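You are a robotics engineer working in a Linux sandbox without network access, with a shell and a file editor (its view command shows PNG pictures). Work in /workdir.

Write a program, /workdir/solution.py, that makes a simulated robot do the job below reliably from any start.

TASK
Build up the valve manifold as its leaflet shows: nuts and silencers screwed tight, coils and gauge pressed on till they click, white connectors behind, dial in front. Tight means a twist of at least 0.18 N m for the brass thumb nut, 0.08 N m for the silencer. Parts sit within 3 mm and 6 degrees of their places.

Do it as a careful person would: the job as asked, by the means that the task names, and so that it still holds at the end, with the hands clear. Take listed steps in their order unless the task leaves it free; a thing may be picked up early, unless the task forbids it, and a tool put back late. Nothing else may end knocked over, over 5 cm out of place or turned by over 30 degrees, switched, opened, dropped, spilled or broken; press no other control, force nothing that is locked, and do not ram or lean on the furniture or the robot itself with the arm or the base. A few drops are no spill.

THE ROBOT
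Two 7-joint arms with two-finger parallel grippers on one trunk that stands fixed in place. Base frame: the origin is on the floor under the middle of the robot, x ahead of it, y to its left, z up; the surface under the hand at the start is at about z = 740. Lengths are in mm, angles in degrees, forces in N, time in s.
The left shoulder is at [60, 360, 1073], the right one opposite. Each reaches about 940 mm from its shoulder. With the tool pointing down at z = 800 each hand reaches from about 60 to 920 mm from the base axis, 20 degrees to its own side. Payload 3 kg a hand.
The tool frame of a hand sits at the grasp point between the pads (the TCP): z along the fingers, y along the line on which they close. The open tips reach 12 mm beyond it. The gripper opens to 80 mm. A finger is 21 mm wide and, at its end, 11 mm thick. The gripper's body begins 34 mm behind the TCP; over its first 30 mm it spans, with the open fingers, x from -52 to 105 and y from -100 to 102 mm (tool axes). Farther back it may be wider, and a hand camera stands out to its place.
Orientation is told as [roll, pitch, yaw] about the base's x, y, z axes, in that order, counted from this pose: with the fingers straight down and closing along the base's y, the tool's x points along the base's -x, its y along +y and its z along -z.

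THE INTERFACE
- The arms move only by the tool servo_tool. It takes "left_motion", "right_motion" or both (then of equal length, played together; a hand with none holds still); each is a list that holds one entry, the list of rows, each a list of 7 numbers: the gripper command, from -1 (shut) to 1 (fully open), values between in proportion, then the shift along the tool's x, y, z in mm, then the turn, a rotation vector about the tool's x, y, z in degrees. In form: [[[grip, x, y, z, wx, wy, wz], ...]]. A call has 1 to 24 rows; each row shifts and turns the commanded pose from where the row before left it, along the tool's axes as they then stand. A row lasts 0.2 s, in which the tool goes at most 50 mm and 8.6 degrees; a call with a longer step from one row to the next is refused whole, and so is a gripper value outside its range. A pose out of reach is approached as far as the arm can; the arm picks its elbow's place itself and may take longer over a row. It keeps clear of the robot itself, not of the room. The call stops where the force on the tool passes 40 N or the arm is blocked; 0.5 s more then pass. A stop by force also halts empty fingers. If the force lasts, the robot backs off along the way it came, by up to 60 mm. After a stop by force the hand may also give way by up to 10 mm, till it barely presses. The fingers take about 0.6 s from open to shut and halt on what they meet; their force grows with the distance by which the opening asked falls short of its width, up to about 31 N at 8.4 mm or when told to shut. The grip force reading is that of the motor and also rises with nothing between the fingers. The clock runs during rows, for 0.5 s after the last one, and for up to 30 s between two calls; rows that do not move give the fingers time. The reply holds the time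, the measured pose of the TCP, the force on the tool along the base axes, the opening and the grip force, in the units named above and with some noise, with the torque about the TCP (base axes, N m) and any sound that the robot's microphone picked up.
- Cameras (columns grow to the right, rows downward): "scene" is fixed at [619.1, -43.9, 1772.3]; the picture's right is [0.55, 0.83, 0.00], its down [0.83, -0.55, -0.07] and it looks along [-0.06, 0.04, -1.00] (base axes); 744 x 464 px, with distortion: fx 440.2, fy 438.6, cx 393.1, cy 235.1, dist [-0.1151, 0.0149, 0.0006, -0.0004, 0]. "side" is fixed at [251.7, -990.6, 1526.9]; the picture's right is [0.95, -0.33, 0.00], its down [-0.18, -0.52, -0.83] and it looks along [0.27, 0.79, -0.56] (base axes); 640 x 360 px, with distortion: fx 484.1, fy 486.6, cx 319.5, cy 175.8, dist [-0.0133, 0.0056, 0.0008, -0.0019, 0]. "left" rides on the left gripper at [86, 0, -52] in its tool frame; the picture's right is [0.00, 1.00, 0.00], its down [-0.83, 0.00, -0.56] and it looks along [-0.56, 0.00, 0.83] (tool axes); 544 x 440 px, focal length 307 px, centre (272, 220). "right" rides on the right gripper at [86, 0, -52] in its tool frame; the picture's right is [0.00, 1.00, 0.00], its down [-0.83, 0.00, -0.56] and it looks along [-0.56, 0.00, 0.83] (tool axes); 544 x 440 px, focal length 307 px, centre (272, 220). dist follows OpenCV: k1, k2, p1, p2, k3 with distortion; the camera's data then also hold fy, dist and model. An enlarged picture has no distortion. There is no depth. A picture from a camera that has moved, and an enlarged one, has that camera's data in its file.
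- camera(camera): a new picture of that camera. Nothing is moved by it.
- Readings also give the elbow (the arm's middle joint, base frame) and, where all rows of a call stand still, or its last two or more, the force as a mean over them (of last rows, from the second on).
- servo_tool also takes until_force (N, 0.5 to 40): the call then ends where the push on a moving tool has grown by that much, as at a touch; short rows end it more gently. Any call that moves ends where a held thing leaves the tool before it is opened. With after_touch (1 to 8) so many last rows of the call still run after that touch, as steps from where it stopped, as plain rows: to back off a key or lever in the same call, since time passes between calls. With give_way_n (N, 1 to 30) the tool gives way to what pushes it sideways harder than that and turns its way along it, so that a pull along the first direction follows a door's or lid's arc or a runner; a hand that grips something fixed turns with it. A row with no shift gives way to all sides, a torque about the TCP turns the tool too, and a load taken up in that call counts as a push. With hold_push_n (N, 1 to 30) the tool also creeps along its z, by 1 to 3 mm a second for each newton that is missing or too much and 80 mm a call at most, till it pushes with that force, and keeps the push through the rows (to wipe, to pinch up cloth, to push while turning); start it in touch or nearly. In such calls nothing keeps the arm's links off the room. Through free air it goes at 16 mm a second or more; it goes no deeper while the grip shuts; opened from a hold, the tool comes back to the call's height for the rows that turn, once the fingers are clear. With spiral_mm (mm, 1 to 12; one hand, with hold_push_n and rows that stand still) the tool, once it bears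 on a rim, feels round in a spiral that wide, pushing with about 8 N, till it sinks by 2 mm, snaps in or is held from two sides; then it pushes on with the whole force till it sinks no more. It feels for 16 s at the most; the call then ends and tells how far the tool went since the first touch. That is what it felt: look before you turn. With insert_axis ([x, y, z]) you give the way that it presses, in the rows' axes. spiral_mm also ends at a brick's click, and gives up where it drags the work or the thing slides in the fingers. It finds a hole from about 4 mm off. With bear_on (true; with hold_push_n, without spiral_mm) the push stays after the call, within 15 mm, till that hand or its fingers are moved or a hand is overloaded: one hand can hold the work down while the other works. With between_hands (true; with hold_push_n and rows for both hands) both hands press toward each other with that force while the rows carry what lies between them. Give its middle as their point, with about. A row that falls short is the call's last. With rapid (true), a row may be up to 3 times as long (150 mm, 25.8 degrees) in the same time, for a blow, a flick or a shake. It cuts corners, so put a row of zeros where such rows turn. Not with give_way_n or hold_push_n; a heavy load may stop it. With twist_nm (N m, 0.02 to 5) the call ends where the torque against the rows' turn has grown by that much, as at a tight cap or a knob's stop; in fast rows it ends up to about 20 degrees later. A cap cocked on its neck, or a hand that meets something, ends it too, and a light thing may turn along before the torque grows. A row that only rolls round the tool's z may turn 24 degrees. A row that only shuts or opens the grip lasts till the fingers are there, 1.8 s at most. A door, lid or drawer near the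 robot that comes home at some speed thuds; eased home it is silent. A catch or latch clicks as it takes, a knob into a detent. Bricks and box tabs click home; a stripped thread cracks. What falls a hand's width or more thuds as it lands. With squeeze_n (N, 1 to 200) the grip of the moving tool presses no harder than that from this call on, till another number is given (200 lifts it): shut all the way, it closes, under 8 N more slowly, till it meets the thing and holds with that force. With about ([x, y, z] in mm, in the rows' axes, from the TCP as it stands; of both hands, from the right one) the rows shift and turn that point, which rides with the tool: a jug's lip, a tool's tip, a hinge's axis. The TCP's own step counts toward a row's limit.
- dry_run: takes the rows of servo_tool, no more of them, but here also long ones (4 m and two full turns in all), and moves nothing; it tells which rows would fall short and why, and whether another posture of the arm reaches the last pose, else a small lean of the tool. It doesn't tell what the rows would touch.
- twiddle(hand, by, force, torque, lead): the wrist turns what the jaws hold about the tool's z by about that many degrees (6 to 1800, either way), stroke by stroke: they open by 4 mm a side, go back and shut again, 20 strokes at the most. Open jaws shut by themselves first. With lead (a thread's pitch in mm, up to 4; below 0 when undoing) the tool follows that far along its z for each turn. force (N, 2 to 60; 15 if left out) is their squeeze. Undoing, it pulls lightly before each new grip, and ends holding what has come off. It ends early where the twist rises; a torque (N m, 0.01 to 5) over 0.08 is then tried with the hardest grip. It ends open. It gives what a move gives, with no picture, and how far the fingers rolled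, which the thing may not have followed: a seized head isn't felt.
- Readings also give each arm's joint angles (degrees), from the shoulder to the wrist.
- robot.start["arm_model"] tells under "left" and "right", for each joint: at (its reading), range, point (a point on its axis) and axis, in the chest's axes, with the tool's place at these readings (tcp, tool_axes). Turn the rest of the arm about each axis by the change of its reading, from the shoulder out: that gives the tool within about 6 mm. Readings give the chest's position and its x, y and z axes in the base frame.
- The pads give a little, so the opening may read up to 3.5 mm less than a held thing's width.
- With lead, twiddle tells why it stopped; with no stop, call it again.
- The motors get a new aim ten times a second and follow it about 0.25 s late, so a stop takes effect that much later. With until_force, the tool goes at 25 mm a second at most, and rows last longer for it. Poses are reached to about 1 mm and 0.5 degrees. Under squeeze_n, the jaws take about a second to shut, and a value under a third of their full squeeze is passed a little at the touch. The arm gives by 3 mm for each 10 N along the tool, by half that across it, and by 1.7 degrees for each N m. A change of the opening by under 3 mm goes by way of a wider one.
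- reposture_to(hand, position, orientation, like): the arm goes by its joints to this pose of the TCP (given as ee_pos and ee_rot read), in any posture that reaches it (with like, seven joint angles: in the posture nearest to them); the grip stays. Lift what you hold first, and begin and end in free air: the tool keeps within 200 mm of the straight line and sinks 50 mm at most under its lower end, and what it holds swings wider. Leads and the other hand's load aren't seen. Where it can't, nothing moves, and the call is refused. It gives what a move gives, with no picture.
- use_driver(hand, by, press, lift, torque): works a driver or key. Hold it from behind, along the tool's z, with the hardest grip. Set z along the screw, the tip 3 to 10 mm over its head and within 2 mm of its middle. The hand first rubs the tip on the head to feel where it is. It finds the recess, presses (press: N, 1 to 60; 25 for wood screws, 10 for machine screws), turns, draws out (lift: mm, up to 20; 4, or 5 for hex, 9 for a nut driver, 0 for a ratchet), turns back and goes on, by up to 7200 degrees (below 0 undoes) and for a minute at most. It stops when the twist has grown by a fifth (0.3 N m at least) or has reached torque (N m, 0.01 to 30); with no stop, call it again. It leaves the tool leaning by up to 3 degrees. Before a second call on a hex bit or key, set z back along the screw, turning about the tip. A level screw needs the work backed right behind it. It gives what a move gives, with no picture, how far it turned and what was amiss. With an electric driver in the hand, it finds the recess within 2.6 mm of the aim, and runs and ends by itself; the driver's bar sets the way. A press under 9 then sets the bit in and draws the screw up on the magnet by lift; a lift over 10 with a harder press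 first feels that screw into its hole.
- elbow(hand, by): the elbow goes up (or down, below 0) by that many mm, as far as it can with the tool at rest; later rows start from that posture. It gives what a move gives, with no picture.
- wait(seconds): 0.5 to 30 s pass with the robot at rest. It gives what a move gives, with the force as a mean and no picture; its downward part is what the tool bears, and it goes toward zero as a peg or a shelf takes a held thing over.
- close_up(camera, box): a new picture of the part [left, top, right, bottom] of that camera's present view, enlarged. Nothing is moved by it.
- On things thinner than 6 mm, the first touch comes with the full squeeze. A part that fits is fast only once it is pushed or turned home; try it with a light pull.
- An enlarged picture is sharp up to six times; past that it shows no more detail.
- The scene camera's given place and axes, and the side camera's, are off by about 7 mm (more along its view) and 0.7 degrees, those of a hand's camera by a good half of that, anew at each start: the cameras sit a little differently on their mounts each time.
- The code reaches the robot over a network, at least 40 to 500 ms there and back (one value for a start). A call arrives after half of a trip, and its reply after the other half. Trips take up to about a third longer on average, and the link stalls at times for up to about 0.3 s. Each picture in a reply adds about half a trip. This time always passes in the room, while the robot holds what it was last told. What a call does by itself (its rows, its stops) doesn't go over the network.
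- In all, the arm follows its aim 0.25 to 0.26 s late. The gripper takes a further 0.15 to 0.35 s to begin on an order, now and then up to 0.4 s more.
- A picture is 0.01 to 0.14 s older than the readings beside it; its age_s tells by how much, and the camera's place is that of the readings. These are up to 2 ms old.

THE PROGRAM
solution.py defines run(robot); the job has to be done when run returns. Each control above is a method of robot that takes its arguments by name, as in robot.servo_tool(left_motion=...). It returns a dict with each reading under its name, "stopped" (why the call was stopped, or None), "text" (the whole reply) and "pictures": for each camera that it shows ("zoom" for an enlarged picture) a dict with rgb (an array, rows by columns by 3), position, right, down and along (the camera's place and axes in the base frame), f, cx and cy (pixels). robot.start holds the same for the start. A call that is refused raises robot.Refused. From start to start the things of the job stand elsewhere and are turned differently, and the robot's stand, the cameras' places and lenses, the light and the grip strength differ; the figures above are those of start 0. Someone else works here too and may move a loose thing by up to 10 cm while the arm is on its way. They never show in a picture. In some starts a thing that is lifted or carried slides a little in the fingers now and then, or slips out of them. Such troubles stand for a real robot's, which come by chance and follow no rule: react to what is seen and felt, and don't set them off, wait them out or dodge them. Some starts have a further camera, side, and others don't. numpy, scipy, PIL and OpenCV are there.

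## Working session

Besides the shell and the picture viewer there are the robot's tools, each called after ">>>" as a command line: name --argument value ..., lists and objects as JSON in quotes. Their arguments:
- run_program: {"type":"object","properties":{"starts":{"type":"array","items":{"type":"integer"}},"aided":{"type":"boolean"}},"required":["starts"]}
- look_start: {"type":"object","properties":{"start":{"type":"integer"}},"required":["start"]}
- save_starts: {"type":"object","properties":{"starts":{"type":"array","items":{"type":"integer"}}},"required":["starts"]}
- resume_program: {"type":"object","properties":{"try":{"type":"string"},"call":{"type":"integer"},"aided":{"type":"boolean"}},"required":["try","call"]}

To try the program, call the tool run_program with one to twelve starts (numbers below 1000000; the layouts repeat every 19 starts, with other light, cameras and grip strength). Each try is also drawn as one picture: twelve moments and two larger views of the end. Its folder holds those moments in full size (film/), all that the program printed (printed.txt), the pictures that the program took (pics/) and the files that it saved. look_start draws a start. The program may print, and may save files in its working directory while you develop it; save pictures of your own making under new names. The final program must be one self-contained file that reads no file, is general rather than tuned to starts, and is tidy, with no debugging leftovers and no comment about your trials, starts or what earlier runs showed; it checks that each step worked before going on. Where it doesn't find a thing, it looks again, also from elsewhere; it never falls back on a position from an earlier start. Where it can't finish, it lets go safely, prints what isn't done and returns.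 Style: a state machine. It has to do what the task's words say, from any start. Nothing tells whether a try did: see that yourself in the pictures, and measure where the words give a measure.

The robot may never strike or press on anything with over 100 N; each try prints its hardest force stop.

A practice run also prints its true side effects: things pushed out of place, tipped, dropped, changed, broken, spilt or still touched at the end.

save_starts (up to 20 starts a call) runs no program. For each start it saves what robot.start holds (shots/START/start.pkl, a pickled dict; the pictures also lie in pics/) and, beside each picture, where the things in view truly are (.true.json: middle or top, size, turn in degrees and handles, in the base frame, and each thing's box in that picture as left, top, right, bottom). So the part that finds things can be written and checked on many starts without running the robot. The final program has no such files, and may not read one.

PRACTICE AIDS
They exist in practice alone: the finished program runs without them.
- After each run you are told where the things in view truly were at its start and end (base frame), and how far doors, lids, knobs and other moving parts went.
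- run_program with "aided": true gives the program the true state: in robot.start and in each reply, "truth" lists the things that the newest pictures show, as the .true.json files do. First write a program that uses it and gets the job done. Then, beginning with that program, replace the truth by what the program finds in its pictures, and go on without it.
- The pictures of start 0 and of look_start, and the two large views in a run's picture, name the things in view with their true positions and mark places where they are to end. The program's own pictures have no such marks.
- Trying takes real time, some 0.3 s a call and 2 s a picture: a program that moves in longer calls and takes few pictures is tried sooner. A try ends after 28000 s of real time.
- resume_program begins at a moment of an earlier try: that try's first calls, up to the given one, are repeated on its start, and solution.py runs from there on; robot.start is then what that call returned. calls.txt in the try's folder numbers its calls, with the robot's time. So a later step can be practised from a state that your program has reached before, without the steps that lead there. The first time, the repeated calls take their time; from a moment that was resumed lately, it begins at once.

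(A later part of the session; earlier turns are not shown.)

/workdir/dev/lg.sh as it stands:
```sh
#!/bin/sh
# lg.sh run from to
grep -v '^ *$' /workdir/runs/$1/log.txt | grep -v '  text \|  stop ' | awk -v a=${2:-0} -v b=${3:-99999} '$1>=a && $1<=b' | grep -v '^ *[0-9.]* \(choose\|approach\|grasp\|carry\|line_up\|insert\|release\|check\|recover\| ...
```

>>> run_program --starts '[43,52,21,25,29,30]' --aided true

```text
start 43: the program ran to its end; ended at 2593 s after 1167 calls; force stops 2, the hardest at 40 N; side effects: none; picture: runs/030_start43/film.png
truly, at the start (base frame, mm): valve gasket middle [702.0, 48.0, 749.0], turned 83.0 degrees; valve gasket middle [630.0, 180.0, 741.0], turned -10.0 degrees; valve gasket middle [818.0, 33.0, 744.0], turned -171.0 degrees; valve gasket middle [719.0, 91.0, 745.0], turned -29.0 degrees; blue valve middle [802.0, -375.0, 761.0], turned -87.0 degrees; yellow valve middle [675.0, -185.0, 761.0], turned -91.0 degrees; red valve middle [779.0, -281.0, 761.0], turned 60.0 degrees; blanking block middle [683.0, -118.0, 752.0], turned 109.0 degrees; clamp bar middle [689.0, 84.0, 744.0], turned 96.0 degrees; solenoid coil middle [686.0, -249.0, 752.0], turned -82.0 degrees; solenoid coil middle [714.0, -294.0, 752.0], turned 106.0 degrees; solenoid coil middle [600.0, -326.0, 752.0], turned -69.0 degrees; brass thumb nut middle [627.0, 116.0, 747.0], turned 28.0 degrees; silencer middle [780.0, -145.0, 773.0], turned 0.0 degrees; brass thumb nut middle [651.0, -318.0, 748.0], turned 79.0 degrees; silencer middle [820.0, -232.0, 751.0], turned 163.0 degrees
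truly, at the end (base frame, mm): valve gasket middle [610.0, -80.0, 773.0], turned 90.0 degrees; valve gasket middle [610.0, -115.0, 773.0], turned -90.0 degrees; valve gasket middle [609.0, -152.0, 773.0], turned 90.0 degrees; valve gasket middle [610.0, -44.0, 773.0], turned 90.0 degrees; blue valve middle [610.0, -44.0, 796.0], turned -90.0 degrees; yellow valve middle [611.0, -80.0, 796.0], turned -90.0 degrees; red valve middle [609.0, -151.0, 796.0], turned -90.0 degrees; blanking block middle [611.0, -115.0, 786.0], turned -90.0 degrees; clamp bar middle [595.0, -99.0, 802.0], turned 90.0 degrees; solenoid coil middle [627.0, -152.0, 810.0], turned -90.0 degrees; solenoid coil middle [628.0, -44.0, 811.0], turned -90.0 degrees; solenoid coil middle [629.0, -80.0, 811.0], turned -90.0 degrees; brass thumb nut middle [594.0, -184.0, 813.0], turned -143.0 degrees; silencer middle [622.0, -222.0, 785.0], turned -63.0 degrees; brass thumb nut middle [594.0, -12.0, 814.0], turned 127.0 degrees; silencer middle [622.0, -268.0, 785.0], turned -44.0 degrees
344 line_up: the gasket can't be lined up
494 grasp: the fingers missed the gasket
1267 line_up: the bar can't be lined up
the manifold is built up

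start 52: the program ran to its end; ended at 2876 s after 1158 calls; force stops 1, the hardest at 40 N; side effects: none; picture: runs/030_start52/film.png
truly, at the start (base frame, mm): valve gasket middle [849.0, 61.0, 752.0], turned 123.0 degrees; valve gasket middle [708.0, 93.0, 741.0], turned -1.0 degrees; valve gasket middle [653.0, 217.0, 741.0], turned -170.0 degrees; valve gasket middle [606.0, 156.0, 741.0], turned -92.0 degrees; blue valve middle [823.0, -320.0, 761.0], turned -99.0 degrees; yellow valve middle [813.0, -260.0, 761.0], turned -84.0 degrees; red valve middle [839.0, -193.0, 761.0], turned -88.0 degrees; blanking block middle [707.0, 211.0, 752.0], turned -17.0 degrees; clamp bar middle [595.0, 161.0, 746.0], turned 96.0 degrees; solenoid coil middle [745.0, -153.0, 752.0], turned -4.0 degrees; solenoid coil middle [725.0, -236.0, 752.0], turned -58.0 degrees; solenoid coil middle [753.0, -283.0, 752.0], turned -92.0 degrees; brass thumb nut middle [744.0, 110.0, 747.0], turned -19.0 degrees; silencer middle [830.0, -95.0, 773.0], turned 0.0 degrees; brass thumb nut middle [649.0, -266.0, 748.0], turned -169.0 degrees; silencer middle [830.0, -147.0, 773.0], turned 0.0 degrees
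truly, at the end (base frame, mm): valve gasket middle [661.0, -102.0, 773.0], turned 90.0 degrees; valve gasket middle [661.0, -30.0, 773.0], turned -90.0 degrees; valve gasket middle [660.0, 6.0, 773.0], turned -90.0 degrees; valve gasket middle [661.0, -65.0, 773.0], turned -90.0 degrees; blue valve middle [660.0, 6.0, 796.0], turned -90.0 degrees; yellow valve middle [661.0, -29.0, 796.0], turned -90.0 degrees; red valve middle [660.0, -102.0, 796.0], turned -90.0 degrees; blanking block middle [660.0, -65.0, 786.0], turned -90.0 degrees; clamp bar middle [645.0, -48.0, 802.0], turned 90.0 degrees; solenoid coil middle [679.0, -30.0, 811.0], turned -90.0 degrees; solenoid coil middle [678.0, -102.0, 810.0], turned -90.0 degrees; solenoid coil middle [678.0, 6.0, 811.0], turned -90.0 degrees; brass thumb nut middle [644.0, -134.0, 813.0], turned 150.0 degrees; silencer middle [672.0, -218.0, 785.0], turned 4.0 degrees; brass thumb nut middle [644.0, 38.0, 814.0], turned 6.0 degrees; silencer middle [672.0, -172.0, 785.0], turned 85.0 degrees
724 grasp: the fingers missed the gasket
951 line_up: the yellow valve slipped
1326 line_up: the red valve can't be lined up
1496 grasp: the fingers met something on their way down
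the manifold is built up

start 21: the program ran to its end; ended at 2405 s after 1104 calls; force stops 1, the hardest at 40 N; side effects: esp leaflet was pushed out of place; picture: runs/030_start21/film.png
truly, at the start (base frame, mm): valve gasket middle [669.0, -9.0, 741.0], turned -153.0 degrees; valve gasket middle [553.0, 36.0, 741.0], turned 8.0 degrees; valve gasket middle [693.0, 144.0, 746.0], turned 50.0 degrees; valve gasket middle [543.0, -144.0, 741.0], turned 10.0 degrees; blue valve middle [775.0, -282.0, 761.0], turned -2.0 degrees; yellow valve middle [783.0, -210.0, 761.0], turned 111.0 degrees; red valve middle [781.0, -156.0, 761.0], turned -89.0 degrees; blanking block middle [766.0, -351.0, 752.0], turned 62.0 degrees; clamp bar middle [719.0, 113.0, 744.0], turned 89.0 degrees; solenoid coil middle [677.0, -77.0, 752.0], turned -106.0 degrees; solenoid coil middle [688.0, -182.0, 752.0], turned -84.0 degrees; solenoid coil middle [721.0, -263.0, 752.0], turned 141.0 degrees; brass thumb nut middle [627.0, 242.0, 747.0], turned 83.0 degrees; silencer middle [780.0, -45.0, 773.0], turned 0.0 degrees; brass thumb nut middle [549.0, -233.0, 747.0], turned -6.0 degrees; silencer middle [780.0, -97.0, 773.0], turned 0.0 degrees
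truly, at the end (base frame, mm): valve gasket middle [610.0, -51.0, 773.0], turned 90.0 degrees; valve gasket middle [610.0, 20.0, 773.0], turned -90.0 degrees; valve gasket middle [611.0, -17.0, 773.0], turned 90.0 degrees; valve gasket middle [610.0, 57.0, 773.0], turned 90.0 degrees; blue valve middle [610.0, 57.0, 796.0], turned -90.0 degrees; yellow valve middle [610.0, 20.0, 796.0], turned -90.0 degrees; red valve middle [611.0, -51.0, 796.0], turned -90.0 degrees; blanking block middle [610.0, -16.0, 786.0], turned 90.0 degrees; clamp bar middle [595.0, 1.0, 802.0], turned 90.0 degrees; solenoid coil middle [628.0, 57.0, 811.0], turned -90.0 degrees; solenoid coil middle [629.0, -52.0, 811.0], turned -90.0 degrees; solenoid coil middle [628.0, 20.0, 811.0], turned -90.0 degrees; brass thumb nut middle [594.0, 88.0, 814.0], turned 34.0 degrees; silencer middle [622.0, -122.0, 785.0], turned -75.0 degrees; brass thumb nut middle [594.0, -84.0, 814.0], turned 35.0 degrees; silencer middle [622.0, -168.0, 785.0], turned 33.0 degrees
278 grasp: the fingers missed the gasket
338 grasp: the fingers missed the gasket
494 line_up: the gasket can't be lined up
the manifold is built up

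start 25: the program ran to its end; ended at 2418 s after 698 calls; force stops 0; side effects: none; picture: runs/030_start25/film.png
truly, at the start (base frame, mm): valve gasket middle [729.0, 62.0, 748.0], turned -134.0 degrees; valve gasket middle [740.0, 184.0, 741.0], turned 71.0 degrees; valve gasket middle [589.0, -62.0, 741.0], turned 132.0 degrees; valve gasket middle [742.0, -107.0, 741.0], turned -166.0 degrees; blue valve middle [828.0, -318.0, 761.0], turned -89.0 degrees; yellow valve middle [831.0, -265.0, 761.0], turned -92.0 degrees; red valve middle [835.0, -206.0, 761.0], turned -90.0 degrees; blanking block middle [626.0, 229.0, 752.0], turned -83.0 degrees; clamp bar middle [746.0, 49.0, 744.0], turned 99.0 degrees; solenoid coil middle [756.0, -190.0, 752.0], turned -70.0 degrees; solenoid coil middle [747.0, -239.0, 752.0], turned 48.0 degrees; solenoid coil middle [737.0, -328.0, 752.0], turned -108.0 degrees; brass thumb nut middle [660.0, 177.0, 747.0], turned 27.0 degrees; silencer middle [830.0, -95.0, 773.0], turned 0.0 degrees; brass thumb nut middle [632.0, -305.0, 747.0], turned -172.0 degrees; silencer middle [830.0, -147.0, 773.0], turned 0.0 degrees
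truly, at the end (base frame, mm): valve gasket middle [660.0, -102.0, 773.0], turned -90.0 degrees; valve gasket middle [661.0, 6.0, 773.0], turned 90.0 degrees; valve gasket middle [660.0, -66.0, 773.0], turned 91.0 degrees; valve gasket middle [660.0, -30.0, 773.0], turned 90.0 degrees; blue valve middle [660.0, 6.0, 796.0], turned -90.0 degrees; yellow valve middle [797.0, -219.0, 750.0], turned 71.0 degrees; red valve middle [590.0, 143.0, 750.0], turned -179.0 degrees; blanking block middle [626.0, 229.0, 752.0], turned -83.0 degrees; clamp bar middle [742.0, -61.0, 744.0], turned 98.0 degrees; solenoid coil middle [805.0, -298.0, 752.0], turned -90.0 degrees; solenoid coil middle [736.0, 167.0, 752.0], turned -45.0 degrees; solenoid coil middle [737.0, -328.0, 752.0], turned -108.0 degrees; brass thumb nut middle [660.0, 177.0, 747.0], turned 27.0 degrees; silencer middle [830.0, -95.0, 773.0], turned 0.0 degrees; brass thumb nut middle [632.0, -305.0, 747.0], turned -172.0 degrees; silencer middle [751.0, -257.0, 751.0], turned 90.0 degrees
434 grasp: the fingers met something on their way down
995 line_up: the yellow valve slipped
1519 carry: the right hand did not get to [ 758. -226.  868.]
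not done: the yellow valve at [ 0. 18.  2.] on the manifold
not done: the block at [  0. -18.   2.] on the manifold
not done: the red valve at [  0. -54.   2.] on the manifold
not done: the bar at [-16.  -0.  26.] on the manifold
not done: the nut at [-16.  86.  34.] on the manifold
not done: the nut at [-16. -86.  34.] on the manifold
not done: the coil at [14. 54. 26.] on the manifold
not done: the coil at [14. 18. 26.] on the manifold
not done: the coil at [ 14. -54.  26.] on the manifold
not done: the gauge at [  8. 127.   0.] on the manifold
not done: the silencer at [  12. -124.    0.] on the manifold
not done: the silencer at [  12. -170.    0.] on the manifold

start 29: the program ran to its end; ended at 2817 s after 1122 calls; force stops 0; side effects: none; picture: runs/030_start29/film.png
truly, at the start (base frame, mm): valve gasket middle [682.0, 236.0, 749.0], turned 91.0 degrees; valve gasket middle [684.0, 301.0, 749.0], turned -39.0 degrees; valve gasket middle [790.0, 204.0, 750.0], turned 59.0 degrees; valve gasket middle [714.0, 69.0, 741.0], turned -17.0 degrees; blue valve middle [793.0, -220.0, 761.0], turned -90.0 degrees; yellow valve middle [766.0, -146.0, 761.0], turned -89.0 degrees; red valve middle [795.0, -106.0, 761.0], turned -91.0 degrees; blanking block middle [565.0, 287.0, 752.0], turned 156.0 degrees; clamp bar middle [677.0, 238.0, 744.0], turned 93.0 degrees; solenoid coil middle [684.0, -95.0, 752.0], turned -69.0 degrees; solenoid coil middle [695.0, -143.0, 752.0], turned -82.0 degrees; solenoid coil middle [708.0, -197.0, 752.0], turned 135.0 degrees; brass thumb nut middle [617.0, 269.0, 747.0], turned -2.0 degrees; silencer middle [788.0, 8.0, 773.0], turned 3.0 degrees; brass thumb nut middle [646.0, -219.0, 747.0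], turned 18.0 degrees; silencer middle [791.0, -44.0, 773.0], turned 3.0 degrees
truly, at the end (base frame, mm): valve gasket middle [610.0, 106.0, 773.0], turned 90.0 degrees; valve gasket middle [611.0, 35.0, 773.0], turned 90.0 degrees; valve gasket middle [611.0, -1.0, 773.0], turned -90.0 degrees; valve gasket middle [611.0, 71.0, 773.0], turned -90.0 degrees; blue valve middle [610.0, 106.0, 796.0], turned -90.0 degrees; yellow valve middle [610.0, 70.0, 796.0], turned -90.0 degrees; red valve middle [610.0, -2.0, 796.0], turned -90.0 degrees; blanking block middle [611.0, 35.0, 786.0], turned -90.0 degrees; clamp bar middle [594.0, 52.0, 802.0], turned 90.0 degrees; solenoid coil middle [628.0, -2.0, 810.0], turned -90.0 degrees; solenoid coil middle [628.0, 106.0, 811.0], turned -90.0 degrees; solenoid coil middle [628.0, 70.0, 811.0], turned -90.0 degrees; brass thumb nut middle [594.0, -34.0, 813.0], turned 167.0 degrees; silencer middle [788.0, 8.0, 773.0], turned 3.0 degrees; brass thumb nut middle [594.0, 138.0, 814.0], turned 120.0 degrees; silencer middle [791.0, -44.0, 773.0], turned 3.0 degrees
361 grasp: the fingers met something on their way down
613 grasp: the fingers missed the block
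835 line_up: the red valve can't be lined up
1867 approach: the gauge is not where it was expected
not done: the gauge at [  8. 127.   0.] on the manifold
not done: the silencer at [  12. -124.    0.] on the manifold
not done: the silencer at [  12. -170.    0.] on the manifold

start 30: the program ran to its end; ended at 1782 s after 556 calls; force stops 0; side effects: none; picture: runs/030_start30/film.png
truly, at the start (base frame, mm): valve gasket middle [607.0, 339.0, 741.0], turned 154.0 degrees; valve gasket middle [740.0, 176.0, 749.0], turned 84.0 degrees; valve gasket middle [760.0, 151.0, 748.0], turned 103.0 degrees; valve gasket middle [680.0, 316.0, 741.0], turned 136.0 degrees; blue valve middle [840.0, -203.0, 761.0], turned -79.0 degrees; yellow valve middle [817.0, -141.0, 761.0], turned -91.0 degrees; red valve middle [733.0, -53.0, 761.0], turned -98.0 degrees; blanking block middle [754.0, 7.0, 752.0], turned 22.0 degrees; clamp bar middle [746.0, 160.0, 744.0], turned -90.0 degrees; solenoid coil middle [771.0, -97.0, 752.0], turned -88.0 degrees; solenoid coil middle [846.0, -97.0, 752.0], turned -73.0 degrees; solenoid coil middle [718.0, -117.0, 752.0], turned -104.0 degrees; brass thumb nut middle [696.0, 231.0, 747.0], turned 18.0 degrees; silencer middle [843.0, 30.0, 773.0], turned 1.0 degrees; brass thumb nut middle [618.0, -188.0, 747.0], turned 13.0 degrees; silencer middle [844.0, -22.0, 773.0], turned 1.0 degrees
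truly, at the end (base frame, mm): valve gasket middle [659.0, 70.0, 773.0], turned 91.0 degrees; valve gasket middle [660.0, 33.0, 773.0], turned -90.0 degrees; valve gasket middle [659.0, -2.0, 773.0], turned -90.0 degrees; valve gasket middle [660.0, 107.0, 773.0], turned 90.0 degrees; blue valve middle [839.0, -111.0, 750.0], turned 92.0 degrees; yellow valve middle [734.0, -206.0, 761.0], turned -45.0 degrees; red valve middle [733.0, -51.0, 761.0], turned -96.0 degrees; blanking block middle [754.0, 7.0, 752.0], turned 22.0 degrees; clamp bar middle [745.0, 163.0, 744.0], turned -90.0 degrees; solenoid coil middle [613.0, 273.0, 752.0], turned -90.0 degrees; solenoid coil middle [806.0, -229.0, 752.0], turned -135.0 degrees; solenoid coil middle [718.0, -117.0, 752.0], turned -104.0 degrees; brass thumb nut middle [696.0, 231.0, 747.0], turned 18.0 degrees; silencer middle [843.0, 30.0, 773.0], turned 1.0 degrees; brass thumb nut middle [618.0, -188.0, 747.0], turned 13.0 degrees; silencer middle [844.0, -22.0, 773.0], turned 1.0 degrees
490 line_up: the blue valve slipped
1328 carry: the right hand did not get to [768. -97. 871.]
not done: the blue valve at [-0. 54.  2.] on the manifold
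not done: the yellow valve at [ 0. 18.  2.] on the manifold
not done: the block at [ -0. -18.   2.] on the manifold
not done: the red valve at [ -0. -54.   2.] on the manifold
not done: the bar at [-16.   0.  26.] on the manifold
not done: the nut at [-16.  86.  34.] on the manifold
not done: the nut at [-16. -86.  34.] on the manifold
not done: the coil at [14. 54. 26.] on the manifold
not done: the coil at [14. 18. 26.] on the manifold
not done: the coil at [ 14. -54.  26.] on the manifold
not done: the gauge at [  8. 127.   0.] on the manifold
not done: the silencer at [  12. -124.    0.] on the manifold
not done: the silencer at [  12. -170.    0.] on the manifold
```

```bash
cd /workdir; dev/lg.sh 030_start25 930 | grep -v "joints\|also\|grip 0 {'squeeze_n': 5\|stock\|^ *[0-9.]* search" | cut -c1-170 | head -120
```

```text
 930.9 feel 4 True miss [-0.24 -0.25 1.58] F [-0.7 -0.1 0.5] w 19.0
 930.9 at [-0.2 -0.3 0.07] r[-0.1 -0.1 0.1] 
 946.2 SUBJ blue valve [-0.04 54.21 2.04] r[ 0. -0. 0.1] d [-0.04 0.2 0.04] 0.1 a 0.53 v [70, 71]
 946.2 5 yellow valve right cost 1.1 w 20 30 G [-4. 0. 24.] r[ 0. 180. 0.] lean 0 0 out cpu 2.9
 960.8 SUBJ yellow valve [ 171.44 -217.09 -32.23] r[-0. -0. -2.2] d [-0.22 0.21 -0.02] 0.0 a 0.49 v [72, 73]
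 960.8 5 yellow valve right cost 1.2 w 20 30 G [-4. 0. 24.] r[ 0. 180. 0.] lean 0 0 out cpu 2.5
 974.3 feel 3 False miss [-0.3 0.25 0.29] F [ 0.7 0.2 -0.3] w 29.4
 979.4 grip 0 {'squeeze_n': 200} -> 19.4 36.5 [ 0.1 -0.6 -0.1]
 985.3 feel 12 True miss [ 0.76 -0.15 0.03] F [0.2 0.2 0.7] w 0.0
 995.4 TROUBLE line_up the yellow valve slipped
1017.5 found yellow valve [ 799. -281.6 750.3] tilt 90 yaw -19
1017.5 5 coil right cost 4.5 w 22 32 G [ 1.68 0. 17.6 ] r[176.5 0. 35.1] lean 22 23 ASIDE [ 71.28 211.28 -32.13] r[ 0. -0. 45.] out cpu 56.0
1055.3 SUBJ coil [ 89.56 -193.75 -32.12] r[ -0. 0. 137.9] d [-0.16 0.71 0.01] 0.9 a 0.53 v [77, 78]
1055.3 5 coil right cost 4.1 w 22 32 G [ 1.68 0. 17.6 ] r[176.5 0. 35.1] lean 22 23 ASIDE [ 71.28 211.28 -32.13] r[ 0. -0. 45.] out cpu 7.3
1072.9 feel 3 False miss [ 0.03 -0.32 0.22] F [-0.2 -0.5 -0.1] w 32.1
1077.9 grip 0 {'squeeze_n': 200} -> 20.8 35.6 [0.9 0. 0. ]
1107.1 feel 3 True miss [1.11 1.1 2.7 ] F [ 0.1 0. -0.5] w 20.8
1140.2 found coil [735.8 166.9 752. ] tilt 0 yaw 45
1140.2 5 red valve right cost 5.5 w 20 30 G [-20.83 0. 26.31] r[178.5 0. 23.5] lean 15 15 ASIDE [ 74. -210.18 -32.13] r[ 0. -0. -90.] out cpu 48.4
1186.4 SUBJ red valve [ 175.18 -157.87 -32.15] r[-0. -0. 0.1] d [-0.36 -0.28 0.1 ] 0.2 a 0.4 v [82, 83]
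1186.4 5 red valve right cost 5.4 w 20 30 G [-20.83 0. 26.31] r[178.5 0. 23.5] lean 15 15 ASIDE [ 74. -210.18 -32.13] r[ 0. -0. -90.] out cpu 4.5
1202.2 feel 3 False miss [0.24 0.4 0.48] F [-0.3 -0.4 0. ] w 30.4
1206.8 grip 0 {'squeeze_n': 200} -> 19.0 36.6 [-0.2 0.9 -0.2]
1228.7 feel 3 True miss [0.59 1.64 2.85] F [ 1.1 -0.2 0.4] w 19.0
1250.3 found red valve [ 734.3 -255.2 761. ] tilt 0 yaw -90
1250.3 found coil [ 726.4 -190.8 752. ] tilt 0 yaw 19
1250.3 5 red valve right cost 1.3 w 20 30 G [-0. 0. 19.] r[180. 0. 0.] lean 0 0 ASIDE [ 97.88 -178.12 -32.13] r[ -0. -0. -135.] out cpu 52.6
1292.4 SUBJ red valve [ 74.57 -207.73 -32.15] r[ 0. 0. -90.] d [ 0.19 -0.1 -0.04] 0.2 a 0.5 v [87, 88]
1292.4 5 red valve right cost 1.3 w 20 30 G [-0. 0. 19.] r[180. 0. 0.] lean 0 0 ASIDE [ 97.88 -178.12 -32.13] r[ -0. -0. -135.] out cpu 3.2
1305.5 feel 3 False miss [ 0.26 0.49 -0.08] F [-0.7 -0.5 -0.2] w 30.2
1311.0 grip 0 {'squeeze_n': 200} -> 19.7 37.1 [-0.2 -0.2 0.3]
1331.1 feel 3 True miss [ 1.2 -0.06 2.93] F [-0.3 -0.7 -0.1] w 19.7
1354.1 found red valve [ 758.5 -225.4 761. ] tilt 0 yaw -134
1354.1 5 red valve right cost 1.1 w 20 30 G [-0. 0. 24.] r[180. 0. 0.] lean 0 0 ASIDE [ 97.88 -178.12 -32.13] r[ -0. -0. -135.] out cpu 49.3
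1396.0 SUBJ red valve [ 98.48 -178.2 -32.15] r[ 0. 0. -134.7] d [ 0.12 -0.45 -0.01] 0.3 a 0.51 v [92, 93]
1396.0 5 red valve right cost 1.1 w 20 30 G [-0. 0. 24.] r[180. 0. 0.] lean 0 0 ASIDE [ 97.88 -178.12 -32.13] r[ -0. -0. -135.] out cpu 3.9
1409.9 feel 3 False miss [ 0.02 -0.32 -0.89] F [ 0.1 -0.1 -0.4] w 29.7
1414.9 grip 0 {'squeeze_n': 200} -> 19.1 37.5 [-0.5 -0.7 0.5]
1434.1 feel 3 True miss [ 0.23 -0.1 2.98] F [-0.9 -0.1 -0.1] w 19.1
1457.0 found red valve [ 758.1 -225.6 761. ] tilt 0 yaw -135
1457.0 5 red valve right cost 1.1 w 20 30 G [-0. 0. 24.] r[180. 0. 0.] lean 0 0 ASIDE [ 97.88 -178.12 -32.13] r[ -0. -0. -135.] out cpu 50.4
1493.9 SUBJ red valve [ 98.1 -178.12 -32.06] r[ -0. 0. -134.8] d [ 0.17 -0.19 0.08] 0.0 a 0.53 v [97, 98]
1493.9 5 red valve right cost 1.1 w 20 30 G [-0. 0. 24.] r[180. 0. 0.] lean 0 0 ASIDE [ 97.88 -178.12 -32.13] r[ -0. -0. -135.] out cpu 2.7
1507.1 feel 3 False miss [ 0.4 -0.6 -0.28] F [-0.2 0.2 -0.3] w 30.4
1511.4 grip 0 {'squeeze_n': 200} -> 19.5 37.7 [ 0.7 0.1 -0.3]
1518.8 TROUBLE carry the right hand did not get to [ 758. -226. 868.]
1536.0 found red valve [ 740.2 -220.7 750.3] tilt 90 yaw -178
1536.0 5 red valve right cost 8.6 w 56 66 G [ 0. 20.5 12. ] r[ 69.3 69.3 -69.3] lean 0 0 ASIDE [-91. 190.16 -21.78] r[69.3 69.3 69.3] out cpu 53.2
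1574.6 SUBJ red valve [ 80.85 -194.06 -21.84] r[ 2.9 -126. -126. ] d [-0.14 -0.11 -0.02] 0.2 a 0.59 v [102, 103]
1574.6 5 red valve right cost 8.6 w 56 66 G [ 0. 20.5 12. ] r[ 69.3 69.3 -69.3] lean 0 0 ASIDE [-91. 190.16 -21.78] r[69.3 69.3 69.3] out cpu 3.6
1588.2 feel 3 False miss [ 0.8 -0.27 0.41] F [ 0.4 0. -0.1] w 66.0
1592.0 grip 0 {'squeeze_n': 200} -> 55.5 37.3 [-0.3 -0.2 0.3]
1614.4 feel 3 True miss [-0.12 1. 2.32] F [ 0. -0.6 -0.3] w 55.5
1644.1 found red valve [589.6 143.2 750.3] tilt 90 yaw 90
1644.1 SLIDE yellow valve right [ 142.6 -228.06 0.16] r[ -0.1 180. 0. ] way [15. 0. 0.] cpu 46.9
1688.0 SUBJ yellow valve [ 147.48 -213.86 -21.87] r[ 89.1 -15.3 -15.3] d [-0.14 0.07 -0.03] 0.3 a 0.46 v [107, 108]
1688.0 SLIDE yellow valve right [ 142.48 -228.01 0.13] r[ -0.1 180. 0. ] way [15. 0. 0.] cpu 1.6
1688.0 slide
1699.7 feel 4 True miss [ 0.05 -0.19 5.44] F [-0.5 -0.3 -0.1] w 0.1
1723.7 SLIDE yellow valve right [ 155.57 -227.39 0.17] r[ -0.1 180. 0. ] way [ 7.5 12.99 0. ] cpu 55.3
1767.6 SUBJ yellow valve [ 160.79 -213.15 -21.87] r[ 89.1 -15.2 -15.2] d [ 0.24 0.09 -0.05] 0.1 a 0.47 v [112, 113]
1767.6 SLIDE yellow valve right [ 155.82 -227.31 0.13] r[ -0.1 180. 0. ] way [ 7.5 12.99 0. ] cpu 3.8
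1767.6 slide
1782.5 feel 4 True miss [0.71 0.32 5.74] F [-0.4 0.7 0.1] w 0.0
1806.7 SLIDE yellow valve right [ 170.01 -215.87 2.07] r[ -0.1 168. 0. ] way [ 0. 15. 0.] cpu 54.8
1849.0 SUBJ yellow valve [ 167.35 -201.89 -21.92] r[ 89. -15.4 -15.4] d [ 0.05 -0.13 -0.07] 0.5 a 0.47 v [117, 118]
1849.0 SLIDE yellow valve right [ 170.1 -216.02 2. ] r[ -0.1 168. 0. ] way [ 0. 15. 0.] cpu 3.6
1849.0 slide
1862.8 feel 4 True miss [ 0.43 -0.57 5.76] F [ 0.2 -0.3 -0.7] w 0.0
1887.3 SLIDE yellow valve right [ 163.77 -205.22 0.18] r[ -0.1 180. 0. ] way [ 0. 15. 0.] cpu 57.8
1925.6 SUBJ yellow valve [ 168.82 -191.15 -21.82] r[ 89. -15.6 -15.6] d [-0.08 -0.02 -0. ] 0.3 a 0.47 v [122, 123]
1925.6 SLIDE yellow valve right [ 163.72 -205.26 0.18] r[ -0.1 180. 0. ] way [ 0. 15. 0.] cpu 3.4
1925.6 slide
1940.0 feel 4 True miss [ 0.2 -0.33 5.68] F [-0.3 0.8 0.2] w 0.0
1964.5 SLIDE yellow valve right [ 164.38 -191.04 0.17] r[ -0.1 180. 0. ] way [ 0. 15. 0.] cpu 54.1
2002.8 SUBJ yellow valve [ 169.48 -177.33 -21.91] r[ 89. -15.8 -15.8] d [-0.12 -0.36 -0.08] 0.4 a 0.45 v [127, 128]
2002.8 SLIDE yellow valve right [ 164.31 -191.41 0.09] r[ -0.1 180. 0. ] way [ 0. 15. 0.] cpu 3.2
2002.8 slide
2016.9 feel 4 True miss [0.31 0.72 5.57] F [-0.2 0.2 -0.2] w 0.0
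2040.5 SLIDE yellow valve right [ 171.66 -167.24 3.18] r[ -0.1 171.1 12.7] way [-10.61 10.61 0. ] cpu 56.5
2077.7 SUBJ yellow valve [ 168.2 -163.08 -21.9 ] r[ 89. -15.9 -16. ] d [-0.2 -0.1 -0.06] 0.3 a 0.48 v [132, 133]
2077.7 SLIDE yellow valve right [ 171.49 -167.35 3.12] r[ -0.1 171.1 12.7] way [-10.61 10.61 0. ] cpu 3.4
2077.7 slide
2092.3 feel 4 True miss [-0.39 -0.14 5.25] F [ 0.4 -0.1 0.5] w 0.0
2116.1 SLIDE yellow valve right [ 152.83 -167.18 0.18] r[-46.6 173.9 0. ] way [-14.49 3.88 0. ] cpu 55.3
2154.1 SUBJ yellow valve [ 157.76 -153.05 -21.9 ] r[ 89. -15.7 -15.7] d [-0.22 0.05 -0.08] 0.1 a 0.5 v [137, 138]
2154.1 SLIDE yellow valve right [ 152.62 -167.14 0.11] r[-46.6 173.9 0. ] way [-14.49 3.88 0. ] cpu 3.7
2154.1 slide
2168.9 feel 4 True miss [-0.22 0.84 5.76] F [ 0. 0.2 -0.4] w 0.1
2192.8 5 coil right cost 0.4 w 22 32 G [-0. 0. 19.] r[ 0. 180. 0.] lean 0 0 ASIDE [ 142.15 -250. -32.13] r[ 0. -0. 0.] out cpu 51.5
2230.4 SUBJ coil [ 59.82 -140.1 -32.07] r[ 0. 0. 12.] d [ 0.13 -0.13 0.04] 0.3 a 0.58 v [142, 143]
2230.4 5 coil right cost 0.4 w 22 32 G [-0. 0. 19.] r[ 0. 180. 0.] lean 0 0 ASIDE [ 142.15 -250. -32.13] r[ 0. -0. 0.] out cpu 2.4
2242.9 feel 3 False miss [-0.05 -0.15 -0.46] F [-1. 0. -1.3] w 32.5
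2247.8 grip 0 {'squeeze_n': 200} -> 20.9 36.5 [0.5 0.5 0.1]
2268.0 feel 3 True miss [-0.12 -0.19 3.25] F [ 0.3 -0.2 -0.3] w 20.9
2290.6 found coil [ 805. -297.7 752. ] tilt 0 yaw 1
2290.6 5 silencer right cost 10.7 w 21.8 31.8 G [-9.91 0. 31.91] r[ 0. 135. 0.] lean 45 47 ASIDE [ 103. -209.99 -21.33] r[ 0. -90. 0.] out cpu 68.3
2331.9 SUBJ silencer [169.49 -98.16 -12.16] r[ -0. 0. -97.4] d [-0.43 0.24 0.01] 179.4 a 0.35 v [147, 148]
2331.9 5 silencer right cost 10.7 w 21.8 31.8 G [ 9.91 0. 31.91] r[-166.3 -0. 68.9] lean 45 47 ASIDE [ 103. -209.99 -21.33] r[ 0. -90. 0.] out cpu 9.2
2351.4 feel 3 False miss [ 0.18 -0.13 -0.32] F [-0.2 0.2 -0.3] w 32.2
2355.3 grip 0 {'squeeze_n': 200} -> 20.4 35.4 [-0.3 -0.5 -0.1]
2379.8 feel 3 False miss [ 0.8 -2.56 -0.98] F [ 0.1 -0.2 0.2] w 20.4
2404.4 found silencer [ 751. -256.7 752.3] tilt 89 yaw -90
2404.4 finish
2417.3 END real 3708
```

```bash
cd /workdir; dev/lg.sh 030_start30 440 | grep -v "joints\|also\|grip 0 {'squeeze_n': 5\|stock\|^ *[0-9.]* search" | cut -c1-170 | head -110
```

```text
 456.3 SUBJ blue valve [ 179.72 -255.39 -32.37] r[ 0. -0. 11.4] d [-0.8 0.21 0.14] 0.3 a 0.51 v [42, 43]
 456.3 4 blue valve right cost 2.2 w 20 30 G [ 4.25 0. 25.27] r[ 0. 172.5 0. ] lean 8 8 out cpu 2.9
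 470.0 feel 3 False miss [-0.29 0.01 -0.4 ] F [-0.1 -0.3 -0.3] w 29.6
 474.3 grip 0 {'squeeze_n': 200} -> 19.2 31.6 [0. 0. 0.2]
 479.8 feel 12 True miss [ 0.89 -0.82 -0.23] F [ 0.2 0.7 -0.4] w 0.0
 490.3 TROUBLE line_up the blue valve slipped
 518.1 found blue valve [ 863. -190.9 750.4] tilt 90 yaw -178
 518.1 4 yellow valve right cost 0.4 w 20 30 G [-0. 0. 19.] r[ 0. 180. 0.] lean 0 0 ASIDE [ 98.12 -233.88 -32.5 ] r[ 0. -0. 44.9] out cpu 55.5
 561.6 SUBJ yellow valve [ 156.72 -193.17 -31.96] r[ 0.8 -0.1 -0.5] d [-0. -0.13 0.44] 0.8 a 0.47 v [47, 48]
 561.6 4 yellow valve right cost 0.3 w 20 30 G [-0. 0. 19.] r[ 0. 180. 0.] lean 1 0 ASIDE [ 98.12 -233.88 -32.5 ] r[ 0. -0. 44.9] out cpu 4.2
 575.5 feel 3 False miss [ 0.54 0.83 -0.94] F [ 0.1 0.1 -0.3] w 30.5
 579.4 grip 0 {'squeeze_n': 200} -> 19.7 31.0 [-0.2 -0.1 0.7]
 599.3 feel 3 True miss [-0.24 0.41 3.22] F [-0.2 -0.8 0.3] w 19.7
 621.4 found yellow valve [ 758.2 -181.7 761. ] tilt 0 yaw 45
 621.4 SLIDE blue valve right [ 208.24 -259.11 1.09] r[ 0.2 168. -0. ] way [-21.65 12.5 0. ] cpu 58.5
 659.4 SUBJ blue valve [ 199.86 -244.8 -22.26] r[90. 1.6 1.5] d [-0.09 -0.36 0.37] 2.0 a 0.5 v [52, 53]
 659.4 SLIDE blue valve right [ 208.16 -259.8 1.67] r[ 0.2 168. -0. ] way [-21.65 12.5 0. ] cpu 3.2
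 659.4 slide
 674.4 feel 4 True miss [0.43 0.43 5.64] F [-0.2 -0.5 0.7] w 0.0
 697.2 found blue valve [ 849.6 -205.8 750.3] tilt 90 yaw 2
 697.2 SLIDE blue valve right [ 197. -252.05 1.75] r[ 0.2 168. -0. ] way [-10.61 10.61 0. ] cpu 56.7
 733.9 SUBJ blue valve [ 188.95 -237.1 -22.21] r[90. 1.3 1.3] d [ 0.19 -0.06 -0.04] 0.2 a 0.51 v [57, 58]
 733.9 SLIDE blue valve right [ 197.17 -252.1 1.71] r[ 0.2 168. -0. ] way [-10.61 10.61 0. ] cpu 2.3
 733.9 slide
 746.1 feel 4 True miss [-0.06 0.25 5.7 ] F [ 0. 0.1 -0.3] w 0.0
 768.4 4 yellow valve right cost 0.4 w 20 30 G [-0. 0. 19.] r[ 0. 180. 0.] lean 0 0 ASIDE [ 74.12 -257.88 -32.5 ] r[ 0. -0. 44.9] out cpu 50.9
 807.9 SUBJ yellow valve [ 98.31 -233.76 -32.5 ] r[-0. -0. 45.1] d [ 0.22 0.01 -0.06] 0.1 a 0.49 v [62, 63]
 807.9 4 yellow valve right cost 0.4 w 20 30 G [-0. 0. 19.] r[ 0. 180. 0.] lean 0 0 ASIDE [ 74.12 -257.88 -32.5 ] r[ 0. -0. 44.9] out cpu 2.4
 820.0 feel 3 False miss [-0.67 0.2 -0.1 ] F [ 0.1 -0.1 0. ] w 30.4
 824.5 grip 0 {'squeeze_n': 200} -> 19.7 31.2 [-0.4 0.2 -0.2]
 843.3 feel 3 False miss [0.28 0.12 2.79] F [-0.2 0.6 1.9] w 19.7
 865.7 found yellow valve [ 734. -206.1 761. ] tilt 0 yaw 45
 865.7 SLIDE blue valve right [ 191.36 -244.55 1.75] r[ 0.2 168. -0. ] way [-7.5 12.99 0. ] cpu 46.6
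 904.8 SUBJ blue valve [ 183.66 -230.19 -22.74] r[89.9 1.3 1. ] d [ 0.47 -0.65 -0.54] 0.2 a 0.53 v [67, 68]
 904.8 SLIDE blue valve right [ 191.86 -245.18 1.2 ] r[ 0.2 168. -0. ] way [-7.5 12.99 0. ] cpu 2.1
 904.8 slide
 917.7 feel 4 True miss [0.15 0.74 6.2 ] F [ 0.1 0.4 -0.4] w 0.2
 939.7 SLIDE blue valve right [ 186.71 -243.65 2.79] r[ 0.2 171.1 -12.7] way [ 0. 15. 0.] cpu 45.9
 976.2 SUBJ blue valve [ 178.18 -218.98 -22.23] r[90. 1.1 1.1] d [ 0.33 -0.12 0. ] 0.2 a 0.52 v [72, 73]
 976.2 SLIDE blue valve right [ 186.32 -233.98 1.7 ] r[ 0.2 168. -0. ] way [ 0. 15. 0.] cpu 2.7
 976.2 slide
 988.8 feel 4 True miss [-0.58 0.35 5.71] F [-0.3 -0.1 0.6] w 0.0
1012.1 SLIDE blue valve right [ 186.96 -222.57 1.72] r[ 0.2 168. -0. ] way [ 0. 15. 0.] cpu 45.6
1053.8 SUBJ blue valve [ 179.05 -207.84 -22.1 ] r[90. 1.2 1.1] d [ 0.26 -0.28 0.1 ] 0.0 a 0.5 v [77, 78]
1053.8 SLIDE blue valve right [ 187.21 -222.85 1.82] r[ 0.2 168. -0. ] way [ 0. 15. 0.] cpu 2.5
1053.8 slide
1066.9 feel 4 True miss [-0.26 -0.58 5.69] F [-0.4 0.3 -0.5] w 0.0
1090.1 4 coil right cost 2.3 w 22 32 G [-6.49 0. 21.31] r[ 0. 165. 0.] lean 15 15 ASIDE [ 143.28 -279.27 -32.5 ] r[ 0. -0. -45.1] out cpu 46.3
1129.6 SUBJ coil [ 182.17 -150.74 -32.5 ] r[ 0. -0. 17.8] d [ 0.31 -0.22 -0.02] 0.3 a 0.62 v [82, 83]
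1129.6 4 coil right cost 2.4 w 22 32 G [-6.49 0. 21.31] r[ 0. 165. 0.] lean 15 15 ASIDE [ 143.28 -279.27 -32.5 ] r[ 0. -0. -45.1] out cpu 2.4
1141.9 feel 3 False miss [-0.19 -0.95 -0.23] F [ 0.1 0.4 -0.2] w 32.0
1146.7 grip 0 {'squeeze_n': 200} -> 21.3 30.0 [ 1.1 -0.4 -0.6]
1167.0 feel 3 True miss [-0.52 0.7 3.07] F [-0.1 -0.4 1. ] w 21.3
1188.9 found coil [ 805.9 -228.6 752. ] tilt 0 yaw -44
1188.9 SLIDE blue valve right [ 187.62 -211.97 1.74] r[ 0.2 168. -0. ] way [-3.88 14.49 0. ] cpu 51.8
1226.8 SUBJ blue valve [ 179.99 -197.38 -22.76] r[89.8 1.3 0.9] d [ 0.48 -0.42 -0.52] 0.5 a 0.52 v [87, 88]
1226.8 SLIDE blue valve right [ 188.17 -212.36 1.21] r[ 0.2 168. -0. ] way [-3.88 14.49 0. ] cpu 2.6
1226.8 slide
1241.3 feel 4 True miss [-0.5 0.32 6.1 ] F [-0.8 0.1 -0.4] w 0.1
1263.5 4 coil right cost 3.7 w 22 26 G [ 0.17 0. 26.31] r[ 0. 165. 0.] lean 15 15 ASIDE [-56.73 219.28 -32.5 ] r[ 0. -0. 44.9] out cpu 50.6
1302.0 SUBJ coil [ 106.97 -149.07 -32.39] r[ 0. -0. 2.7] d [ 0.17 -0.21 0.1 ] 0.5 a 0.55 v [92, 93]
1302.0 4 coil right cost 3.7 w 22 26 G [ 0.17 0. 26.31] r[ 0. 165. 0.] lean 15 15 ASIDE [-56.73 219.28 -32.5 ] r[ 0. -0. 44.9] out cpu 4.9
1317.7 feel 3 False miss [-0.14 0.37 0.66] F [0.8 0.2 0.2] w 26.0
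1321.2 grip 0 {'squeeze_n': 200} -> 20.9 29.8 [0. 0.7 0.1]
1328.3 TROUBLE carry the right hand did not get to [768. -97. 871.]
1344.9 found coil [753.6 -85.8 752. ] tilt 0 yaw 14
1344.9 SLIDE blue valve right [ 186.15 -202.19 1.72] r[ 0.2 168. -0. ] way [ 0. 15. 0.] cpu 48.5
1382.0 SUBJ blue valve [ 178.25 -187.64 -22.25] r[90. 1.2 1.2] d [ 0.27 -0.46 -0.05] 0.0 a 0.51 v [97, 98]
1382.0 SLIDE blue valve right [ 186.42 -202.65 1.68] r[ 0.2 168. -0. ] way [ 0. 15. 0.] cpu 2.7
1382.0 slide
1396.3 feel 4 True miss [ 0.47 -0.38 5.73] F [-0.3 0.5 1.1] w 0.0
1418.6 SLIDE blue valve right [ 186.31 -189.77 1.74] r[ 0.2 168. -0. ] way [ 0. 15. 0.] cpu 47.5
1460.2 SUBJ blue valve [ 178.31 -175. -22.12] r[90. 1.3 1.2] d [ 0.21 -0.24 0.06] 0.0 a 0.51 v [102, 103]
1460.2 SLIDE blue valve right [ 186.51 -190.01 1.8 ] r[ 0.2 168. -0. ] way [ 0. 15. 0.] cpu 2.3
1460.2 slide
1473.2 feel 4 True miss [-0.29 -0.13 5.91] F [ 0.9 -0.4 0.6] w 0.1
1495.2 4 coil right cost 7.8 w 29.7 39.7 G [ 3.85 -3.09 29.1 ] r[-114.9 114.9 22.9] lean 22 23 ASIDE [-49.85 222.01 -32.5 ] r[ 0. -0. -0.1] out cpu 50.3
1533.5 SUBJ coil [ 89.93 -138.93 -32.45] r[ 0. -0. 14.2] d [0.02 0.05 0.02] 0.4 a 0.51 v [107, 108]
1533.5 4 coil right cost 7.7 w 29.7 33.7 G [ 3.85 -3.09 29.1 ] r[-114.9 114.9 22.9] lean 23 23 ASIDE [-49.85 222.01 -32.5 ] r[ 0. -0. -0.1] out cpu 8.1
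1552.4 feel 3 False miss [-0.03 -0.37 -0.61] F [ 0.1 -0.3 -0.9] w 33.5
1556.2 grip 0 {'squeeze_n': 200} -> 29.1 30.5 [0.1 0.1 0.5]
1577.5 feel 3 True miss [ 0.11 -0.39 3.33] F [ 0. -0.1 -0.4] w 29.1
1606.8 found coil [612.6 272.9 752. ] tilt 0 yaw 1
1606.8 SLIDE blue valve right [ 187.61 -178. 1.72] r[ 0.2 168. -0. ] way [-3.88 14.49 0. ] cpu 50.5
1651.1 SUBJ blue valve [ 179.54 -163.24 -22.28] r[90. 1.4 1.4] d [ 0.17 -0.25 -0.07] 0.1 a 0.51 v [112, 113]
1651.1 SLIDE blue valve right [ 187.79 -178.25 1.65] r[ 0.2 168. -0. ] way [-3.88 14.49 0. ] cpu 2.0
1651.1 slide
1665.1 feel 4 True miss [-0.55 0.81 5.76] F [0.2 0.3 0.9] w 0.0
1687.0 SLIDE blue valve right [ 179.13 -167.9 1.35] r[ 0.2 168. -0. ] way [ 0. 15. 0.] cpu 50.0
1728.7 SUBJ blue valve [ 177.11 -152.83 -22.22] r[90. 1.4 1.4] d [ 0.07 -0.04 0.35] 0.5 a 0.52 v [117, 118]
1728.7 SLIDE blue valve right [ 179.13 -168.03 1.71] r[ 0.2 168. -0. ] way [ 0. 15. 0.] cpu 2.0
1728.7 slide
1742.8 feel 4 True miss [-0.37 -0.69 5.7 ] F [-1. -0.4 0.4] w 0.0
1763.0 finish
1781.4 END real 3007
```

```bash
cd /workdir; dev/lg.sh 030_start21 | grep "stock\|TROUBLE\|SLIDE\|ASIDE\|cost [4-9]\|cost 1[0-9]" | cut -c1-170; grep -B3 -A3 "passed its limit" runs/030_start21/log.txt | tr -s ' ' | cut -c1-150; dev/lg.sh 030_start29 1820 | grep -v "joints\|also\|grip 0 {'squeeze_n': 5" | cut -c1-170 | head -24;  grep -n "gauge" runs/030_start29/log.txt | tr -s ' ' | cut -c1-150 | head -20
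```

```text
 104.0 stock 17 rack [169.26 -46.38 -12.78] r[ 0.1 -0.1 -0.2] leaflet [232. -0. -32.] r[ 0. 18. 0.] cpu 68 v [13, 14, 15, 16, 17, 18, 19, 20]
 148.6 stock 17 rack [169.26 -46.38 -12.78] r[ 0.1 -0.1 -0.2] leaflet [232. -0. -32.] r[ 0. 18. 0.] cpu 13 v [21, 22, 23]
 277.7 TROUBLE grasp the fingers missed the gasket
 296.2 stock 17 rack [169.26 -46.38 -12.78] r[ 0.1 -0.1 -0.2] leaflet [232. -0. -32.] r[ 0. 18. 0.] cpu 4 v [31, 32, 33]
 337.7 TROUBLE grasp the fingers missed the gasket
 358.6 stock 17 rack [169.26 -46.38 -12.78] r[ 0.1 -0.1 -0.2] leaflet [232. -0. -32.] r[ 0. 18. 0.] cpu 4 v [36, 37, 38]
 493.8 TROUBLE line_up the gasket can't be lined up
 533.0 stock 17 rack [169.26 -46.38 -12.78] r[ 0.1 -0.1 -0.2] leaflet [232. -0. -32.] r[ 0. 18. 0.] cpu 8 v [45, 46, 47]
 614.3 2 gasket left cost 4.5 w 56 66 G [ 0. 4.12 13.27] r[123.4 123.4 -8.1] lean 8 7 out cpu 10.0
 688.0 3 gasket left cost 5.7 w 56 60 G [-0. 10. 12.] r[-127.3 127.3 0. ] lean 0 0 out cpu 7.1
 703.6 3 gasket left cost 5.6 w 56 60 G [-0. 10. 12.] r[-127.3 127.3 0. ] lean 0 0 out cpu 3.8
 755.2 4 blue valve right cost 5.2 w 56 66 G [ 0. 3.83 26.31] r[ 119.3 -119.3 15.7] lean 15 15 out cpu 6.4
 777.4 4 blue valve right cost 5.2 w 56 66 G [ 0. 3.83 26.31] r[ 119.3 -119.3 15.7] lean 15 15 out cpu 6.4
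 907.3 6 block right cost 4.1 w 56 66 G [-0. -0. 19.] r[-127.3 -127.3 -0. ] lean 0 0 out cpu 9.6
 926.6 6 block right cost 4.1 w 56 66 G [-0. -0. 19.] r[-127.3 -127.3 -0. ] lean 0 0 out cpu 7.1
 986.0 7 red valve right cost 6.5 w 20 30 G [ 6.29 0. 30.6 ] r[176.5 0. 35.1] lean 22 23 out cpu 7.9
1006.6 7 red valve right cost 6.7 w 20 30 G [ 6.29 0. 30.6 ] r[176.5 0. 35.1] lean 22 23 out cpu 6.4
1059.6 8 bar left cost 4.8 w 18 28 G [ 0. 31.62 16.27] r[123.4 123.4 -8.1] lean 9 7 out cpu 3.2
1801.4 SLIDE coil right [ 71.43 -183.31 1.97] r[-46.6 173.9 0. ] way [15. 0. 0.] cpu 22.1
1833.8 SLIDE coil right [ 71.67 -182.24 3.35] r[-46.6 173.9 0. ] way [15. 0. 0.] cpu 2.6
1866.0 stock 17 rack [169.26 -46.38 -12.78] r[ 0.1 -0.1 -0.2] leaflet [232. -0. -32.] r[ 0. 18. 0.] cpu 6 v [118, 119, 120]
 183.0 0 gasket right cost 1.6 w 56 66 G [-0. 7.5 12. ] r[-127.3 -127.3 -0. ] lean 0 0 out cpu 1.5
 183.0 grasp
 194.4 feel 3 False miss [-0.2 0.09 0.9 ] F [-0.2 0.6 2.1] w 65.7
 196.7 stop right stopped in row 1 (right hand): the force on the tool passed its limit [ 0.6 -0.3 -0.7]
 196.7 grip 0 {'squeeze_n': 5} -> 56.2 0.1 [ 0.6 -0.3 -0.7]
 197.9 grip 0 {'squeeze_n': 200} -> 55.2 35.0 [-0.4 0.9 -0.3]
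 197.9 carry
1823.7 SUBJ coil [ 14.62 -53.2 26.07] r[ 0. -0. 0.7] d [0.29 0.4 0.07] 0.7 a 0.56 v [124, 125]
1823.7 14 gauge left cost 4.4 w 20 30 G [ -0. -10.19 47.94] r[-110.4 110.4 29.6] lean 27 30 ASIDE [ 12. -170. 0.] r[ 0. 0. -90.] out cpu 53.3
1866.6 SUBJ gauge GONE [173.12 74.29 -5.77] r[ -36.5 0.9 -110.1] d [0. 0. 0.] 0.0 a 0.08 v [126, 127]
1866.6 TROUBLE approach the gauge is not where it was expected
1866.6 search
1883.5 stock 16 rack [178.33 -44.12 -12.45] r[-0. -0.1 3.2] leaflet [232. 0. -32.] r[ 0. 18. 0.] cpu 11 v [128, 129, 130]
1883.5 survey
1925.0 stock 16 rack [178.35 -43.95 -12.5 ] r[-0. -0.2 3.2] leaflet [236. 0. -32.] r[ 0. 18. 0.] cpu 46 v [131, 132, 133, 134, 135, 136, 137, 138]
1925.0 survey
1981.5 stock 16 rack [178.22 -44.02 -12.47] r[-0. -0.3 3.1] leaflet [234. 0. -32.] r[ 0. 18. 0.] cpu 68 v [139, 140, 141, 142, 143, 144, 145, 146]
1981.5 survey
2037.4 stock 16 rack [178.29 -44.21 -12.48] r[-0. -0.4 3.1] leaflet [232. 0. -32.] r[ 0. 18. 0.] cpu 42 v [147, 148, 149, 150, 151, 152, 153, 154]
2037.4 survey
2094.2 stock 16 rack [178.11 -44.05 -12.45] r[-0.1 -0.5 3.1] leaflet [232. 0. -32.] r[ 0. 18. 0.] cpu 43 v [155, 156, 157, 158, 159, 160, 161, 162]
2094.2 survey
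2151.9 stock 16 rack [178.37 -44.12 -12.47] r[-0. -0.5 3.1] leaflet [232. 0. -32.] r[ 0. 18. 0.] cpu 43 v [163, 164, 165, 166, 167, 168, 169, 170]
2151.9 survey
2209.7 stock 16 rack [178.22 -44.21 -12.44] r[-0.1 -0.6 3.2] leaflet [232. 0. -32.] r[ 0. 18. 0.] cpu 41 v [171, 172, 173, 174, 175, 176, 177, 178]
2209.7 survey
2267.2 stock 16 rack [178.09 -44.07 -12.43] r[-0.1 -0.7 3.1] leaflet [232. 0. -32.] r[ 0. 18. 0.] cpu 42 v [179, 180, 181, 182, 183, 184, 185, 186]
2267.2 survey
2322.1 stock 16 rack [178.4 -44.17 -12.46] r[-0.1 -0.8 3.2] leaflet [234. 0. -32.] r[ 0. 18. 0.] cpu 65 v [187, 188, 189, 190, 191, 192, 193, 194]
2322.1 survey
2378.3 stock 16 rack [178.19 -43.98 -12.45] r[-0.1 -0.8 3.1] leaflet [232. 0. -32.] r[ 0. 18. 0.] cpu 42 v [195, 196, 197, 198, 199, 200, 201, 202]
278: 870.5 found gauge [791.6 131.9 783. ] tilt 31 yaw -109
605:1823.7 14 gauge left cost 4.4 w 20 30 G [ -0. -10.19 47.94] r[-110.4 110.4 29.6] lean 27 30 ASIDE [ 12. -170. 0.] r[ 0. 0. -90.] out cpu 53.3
608:1866.6 SUBJ gauge GONE [173.12 74.29 -5.77] r[ -36.5 0.9 -110.1] d [0. 0. 0.] 0.0 a 0.08 v [126, 127]
609:1866.6 TROUBLE approach the gauge is not where it was expected
```

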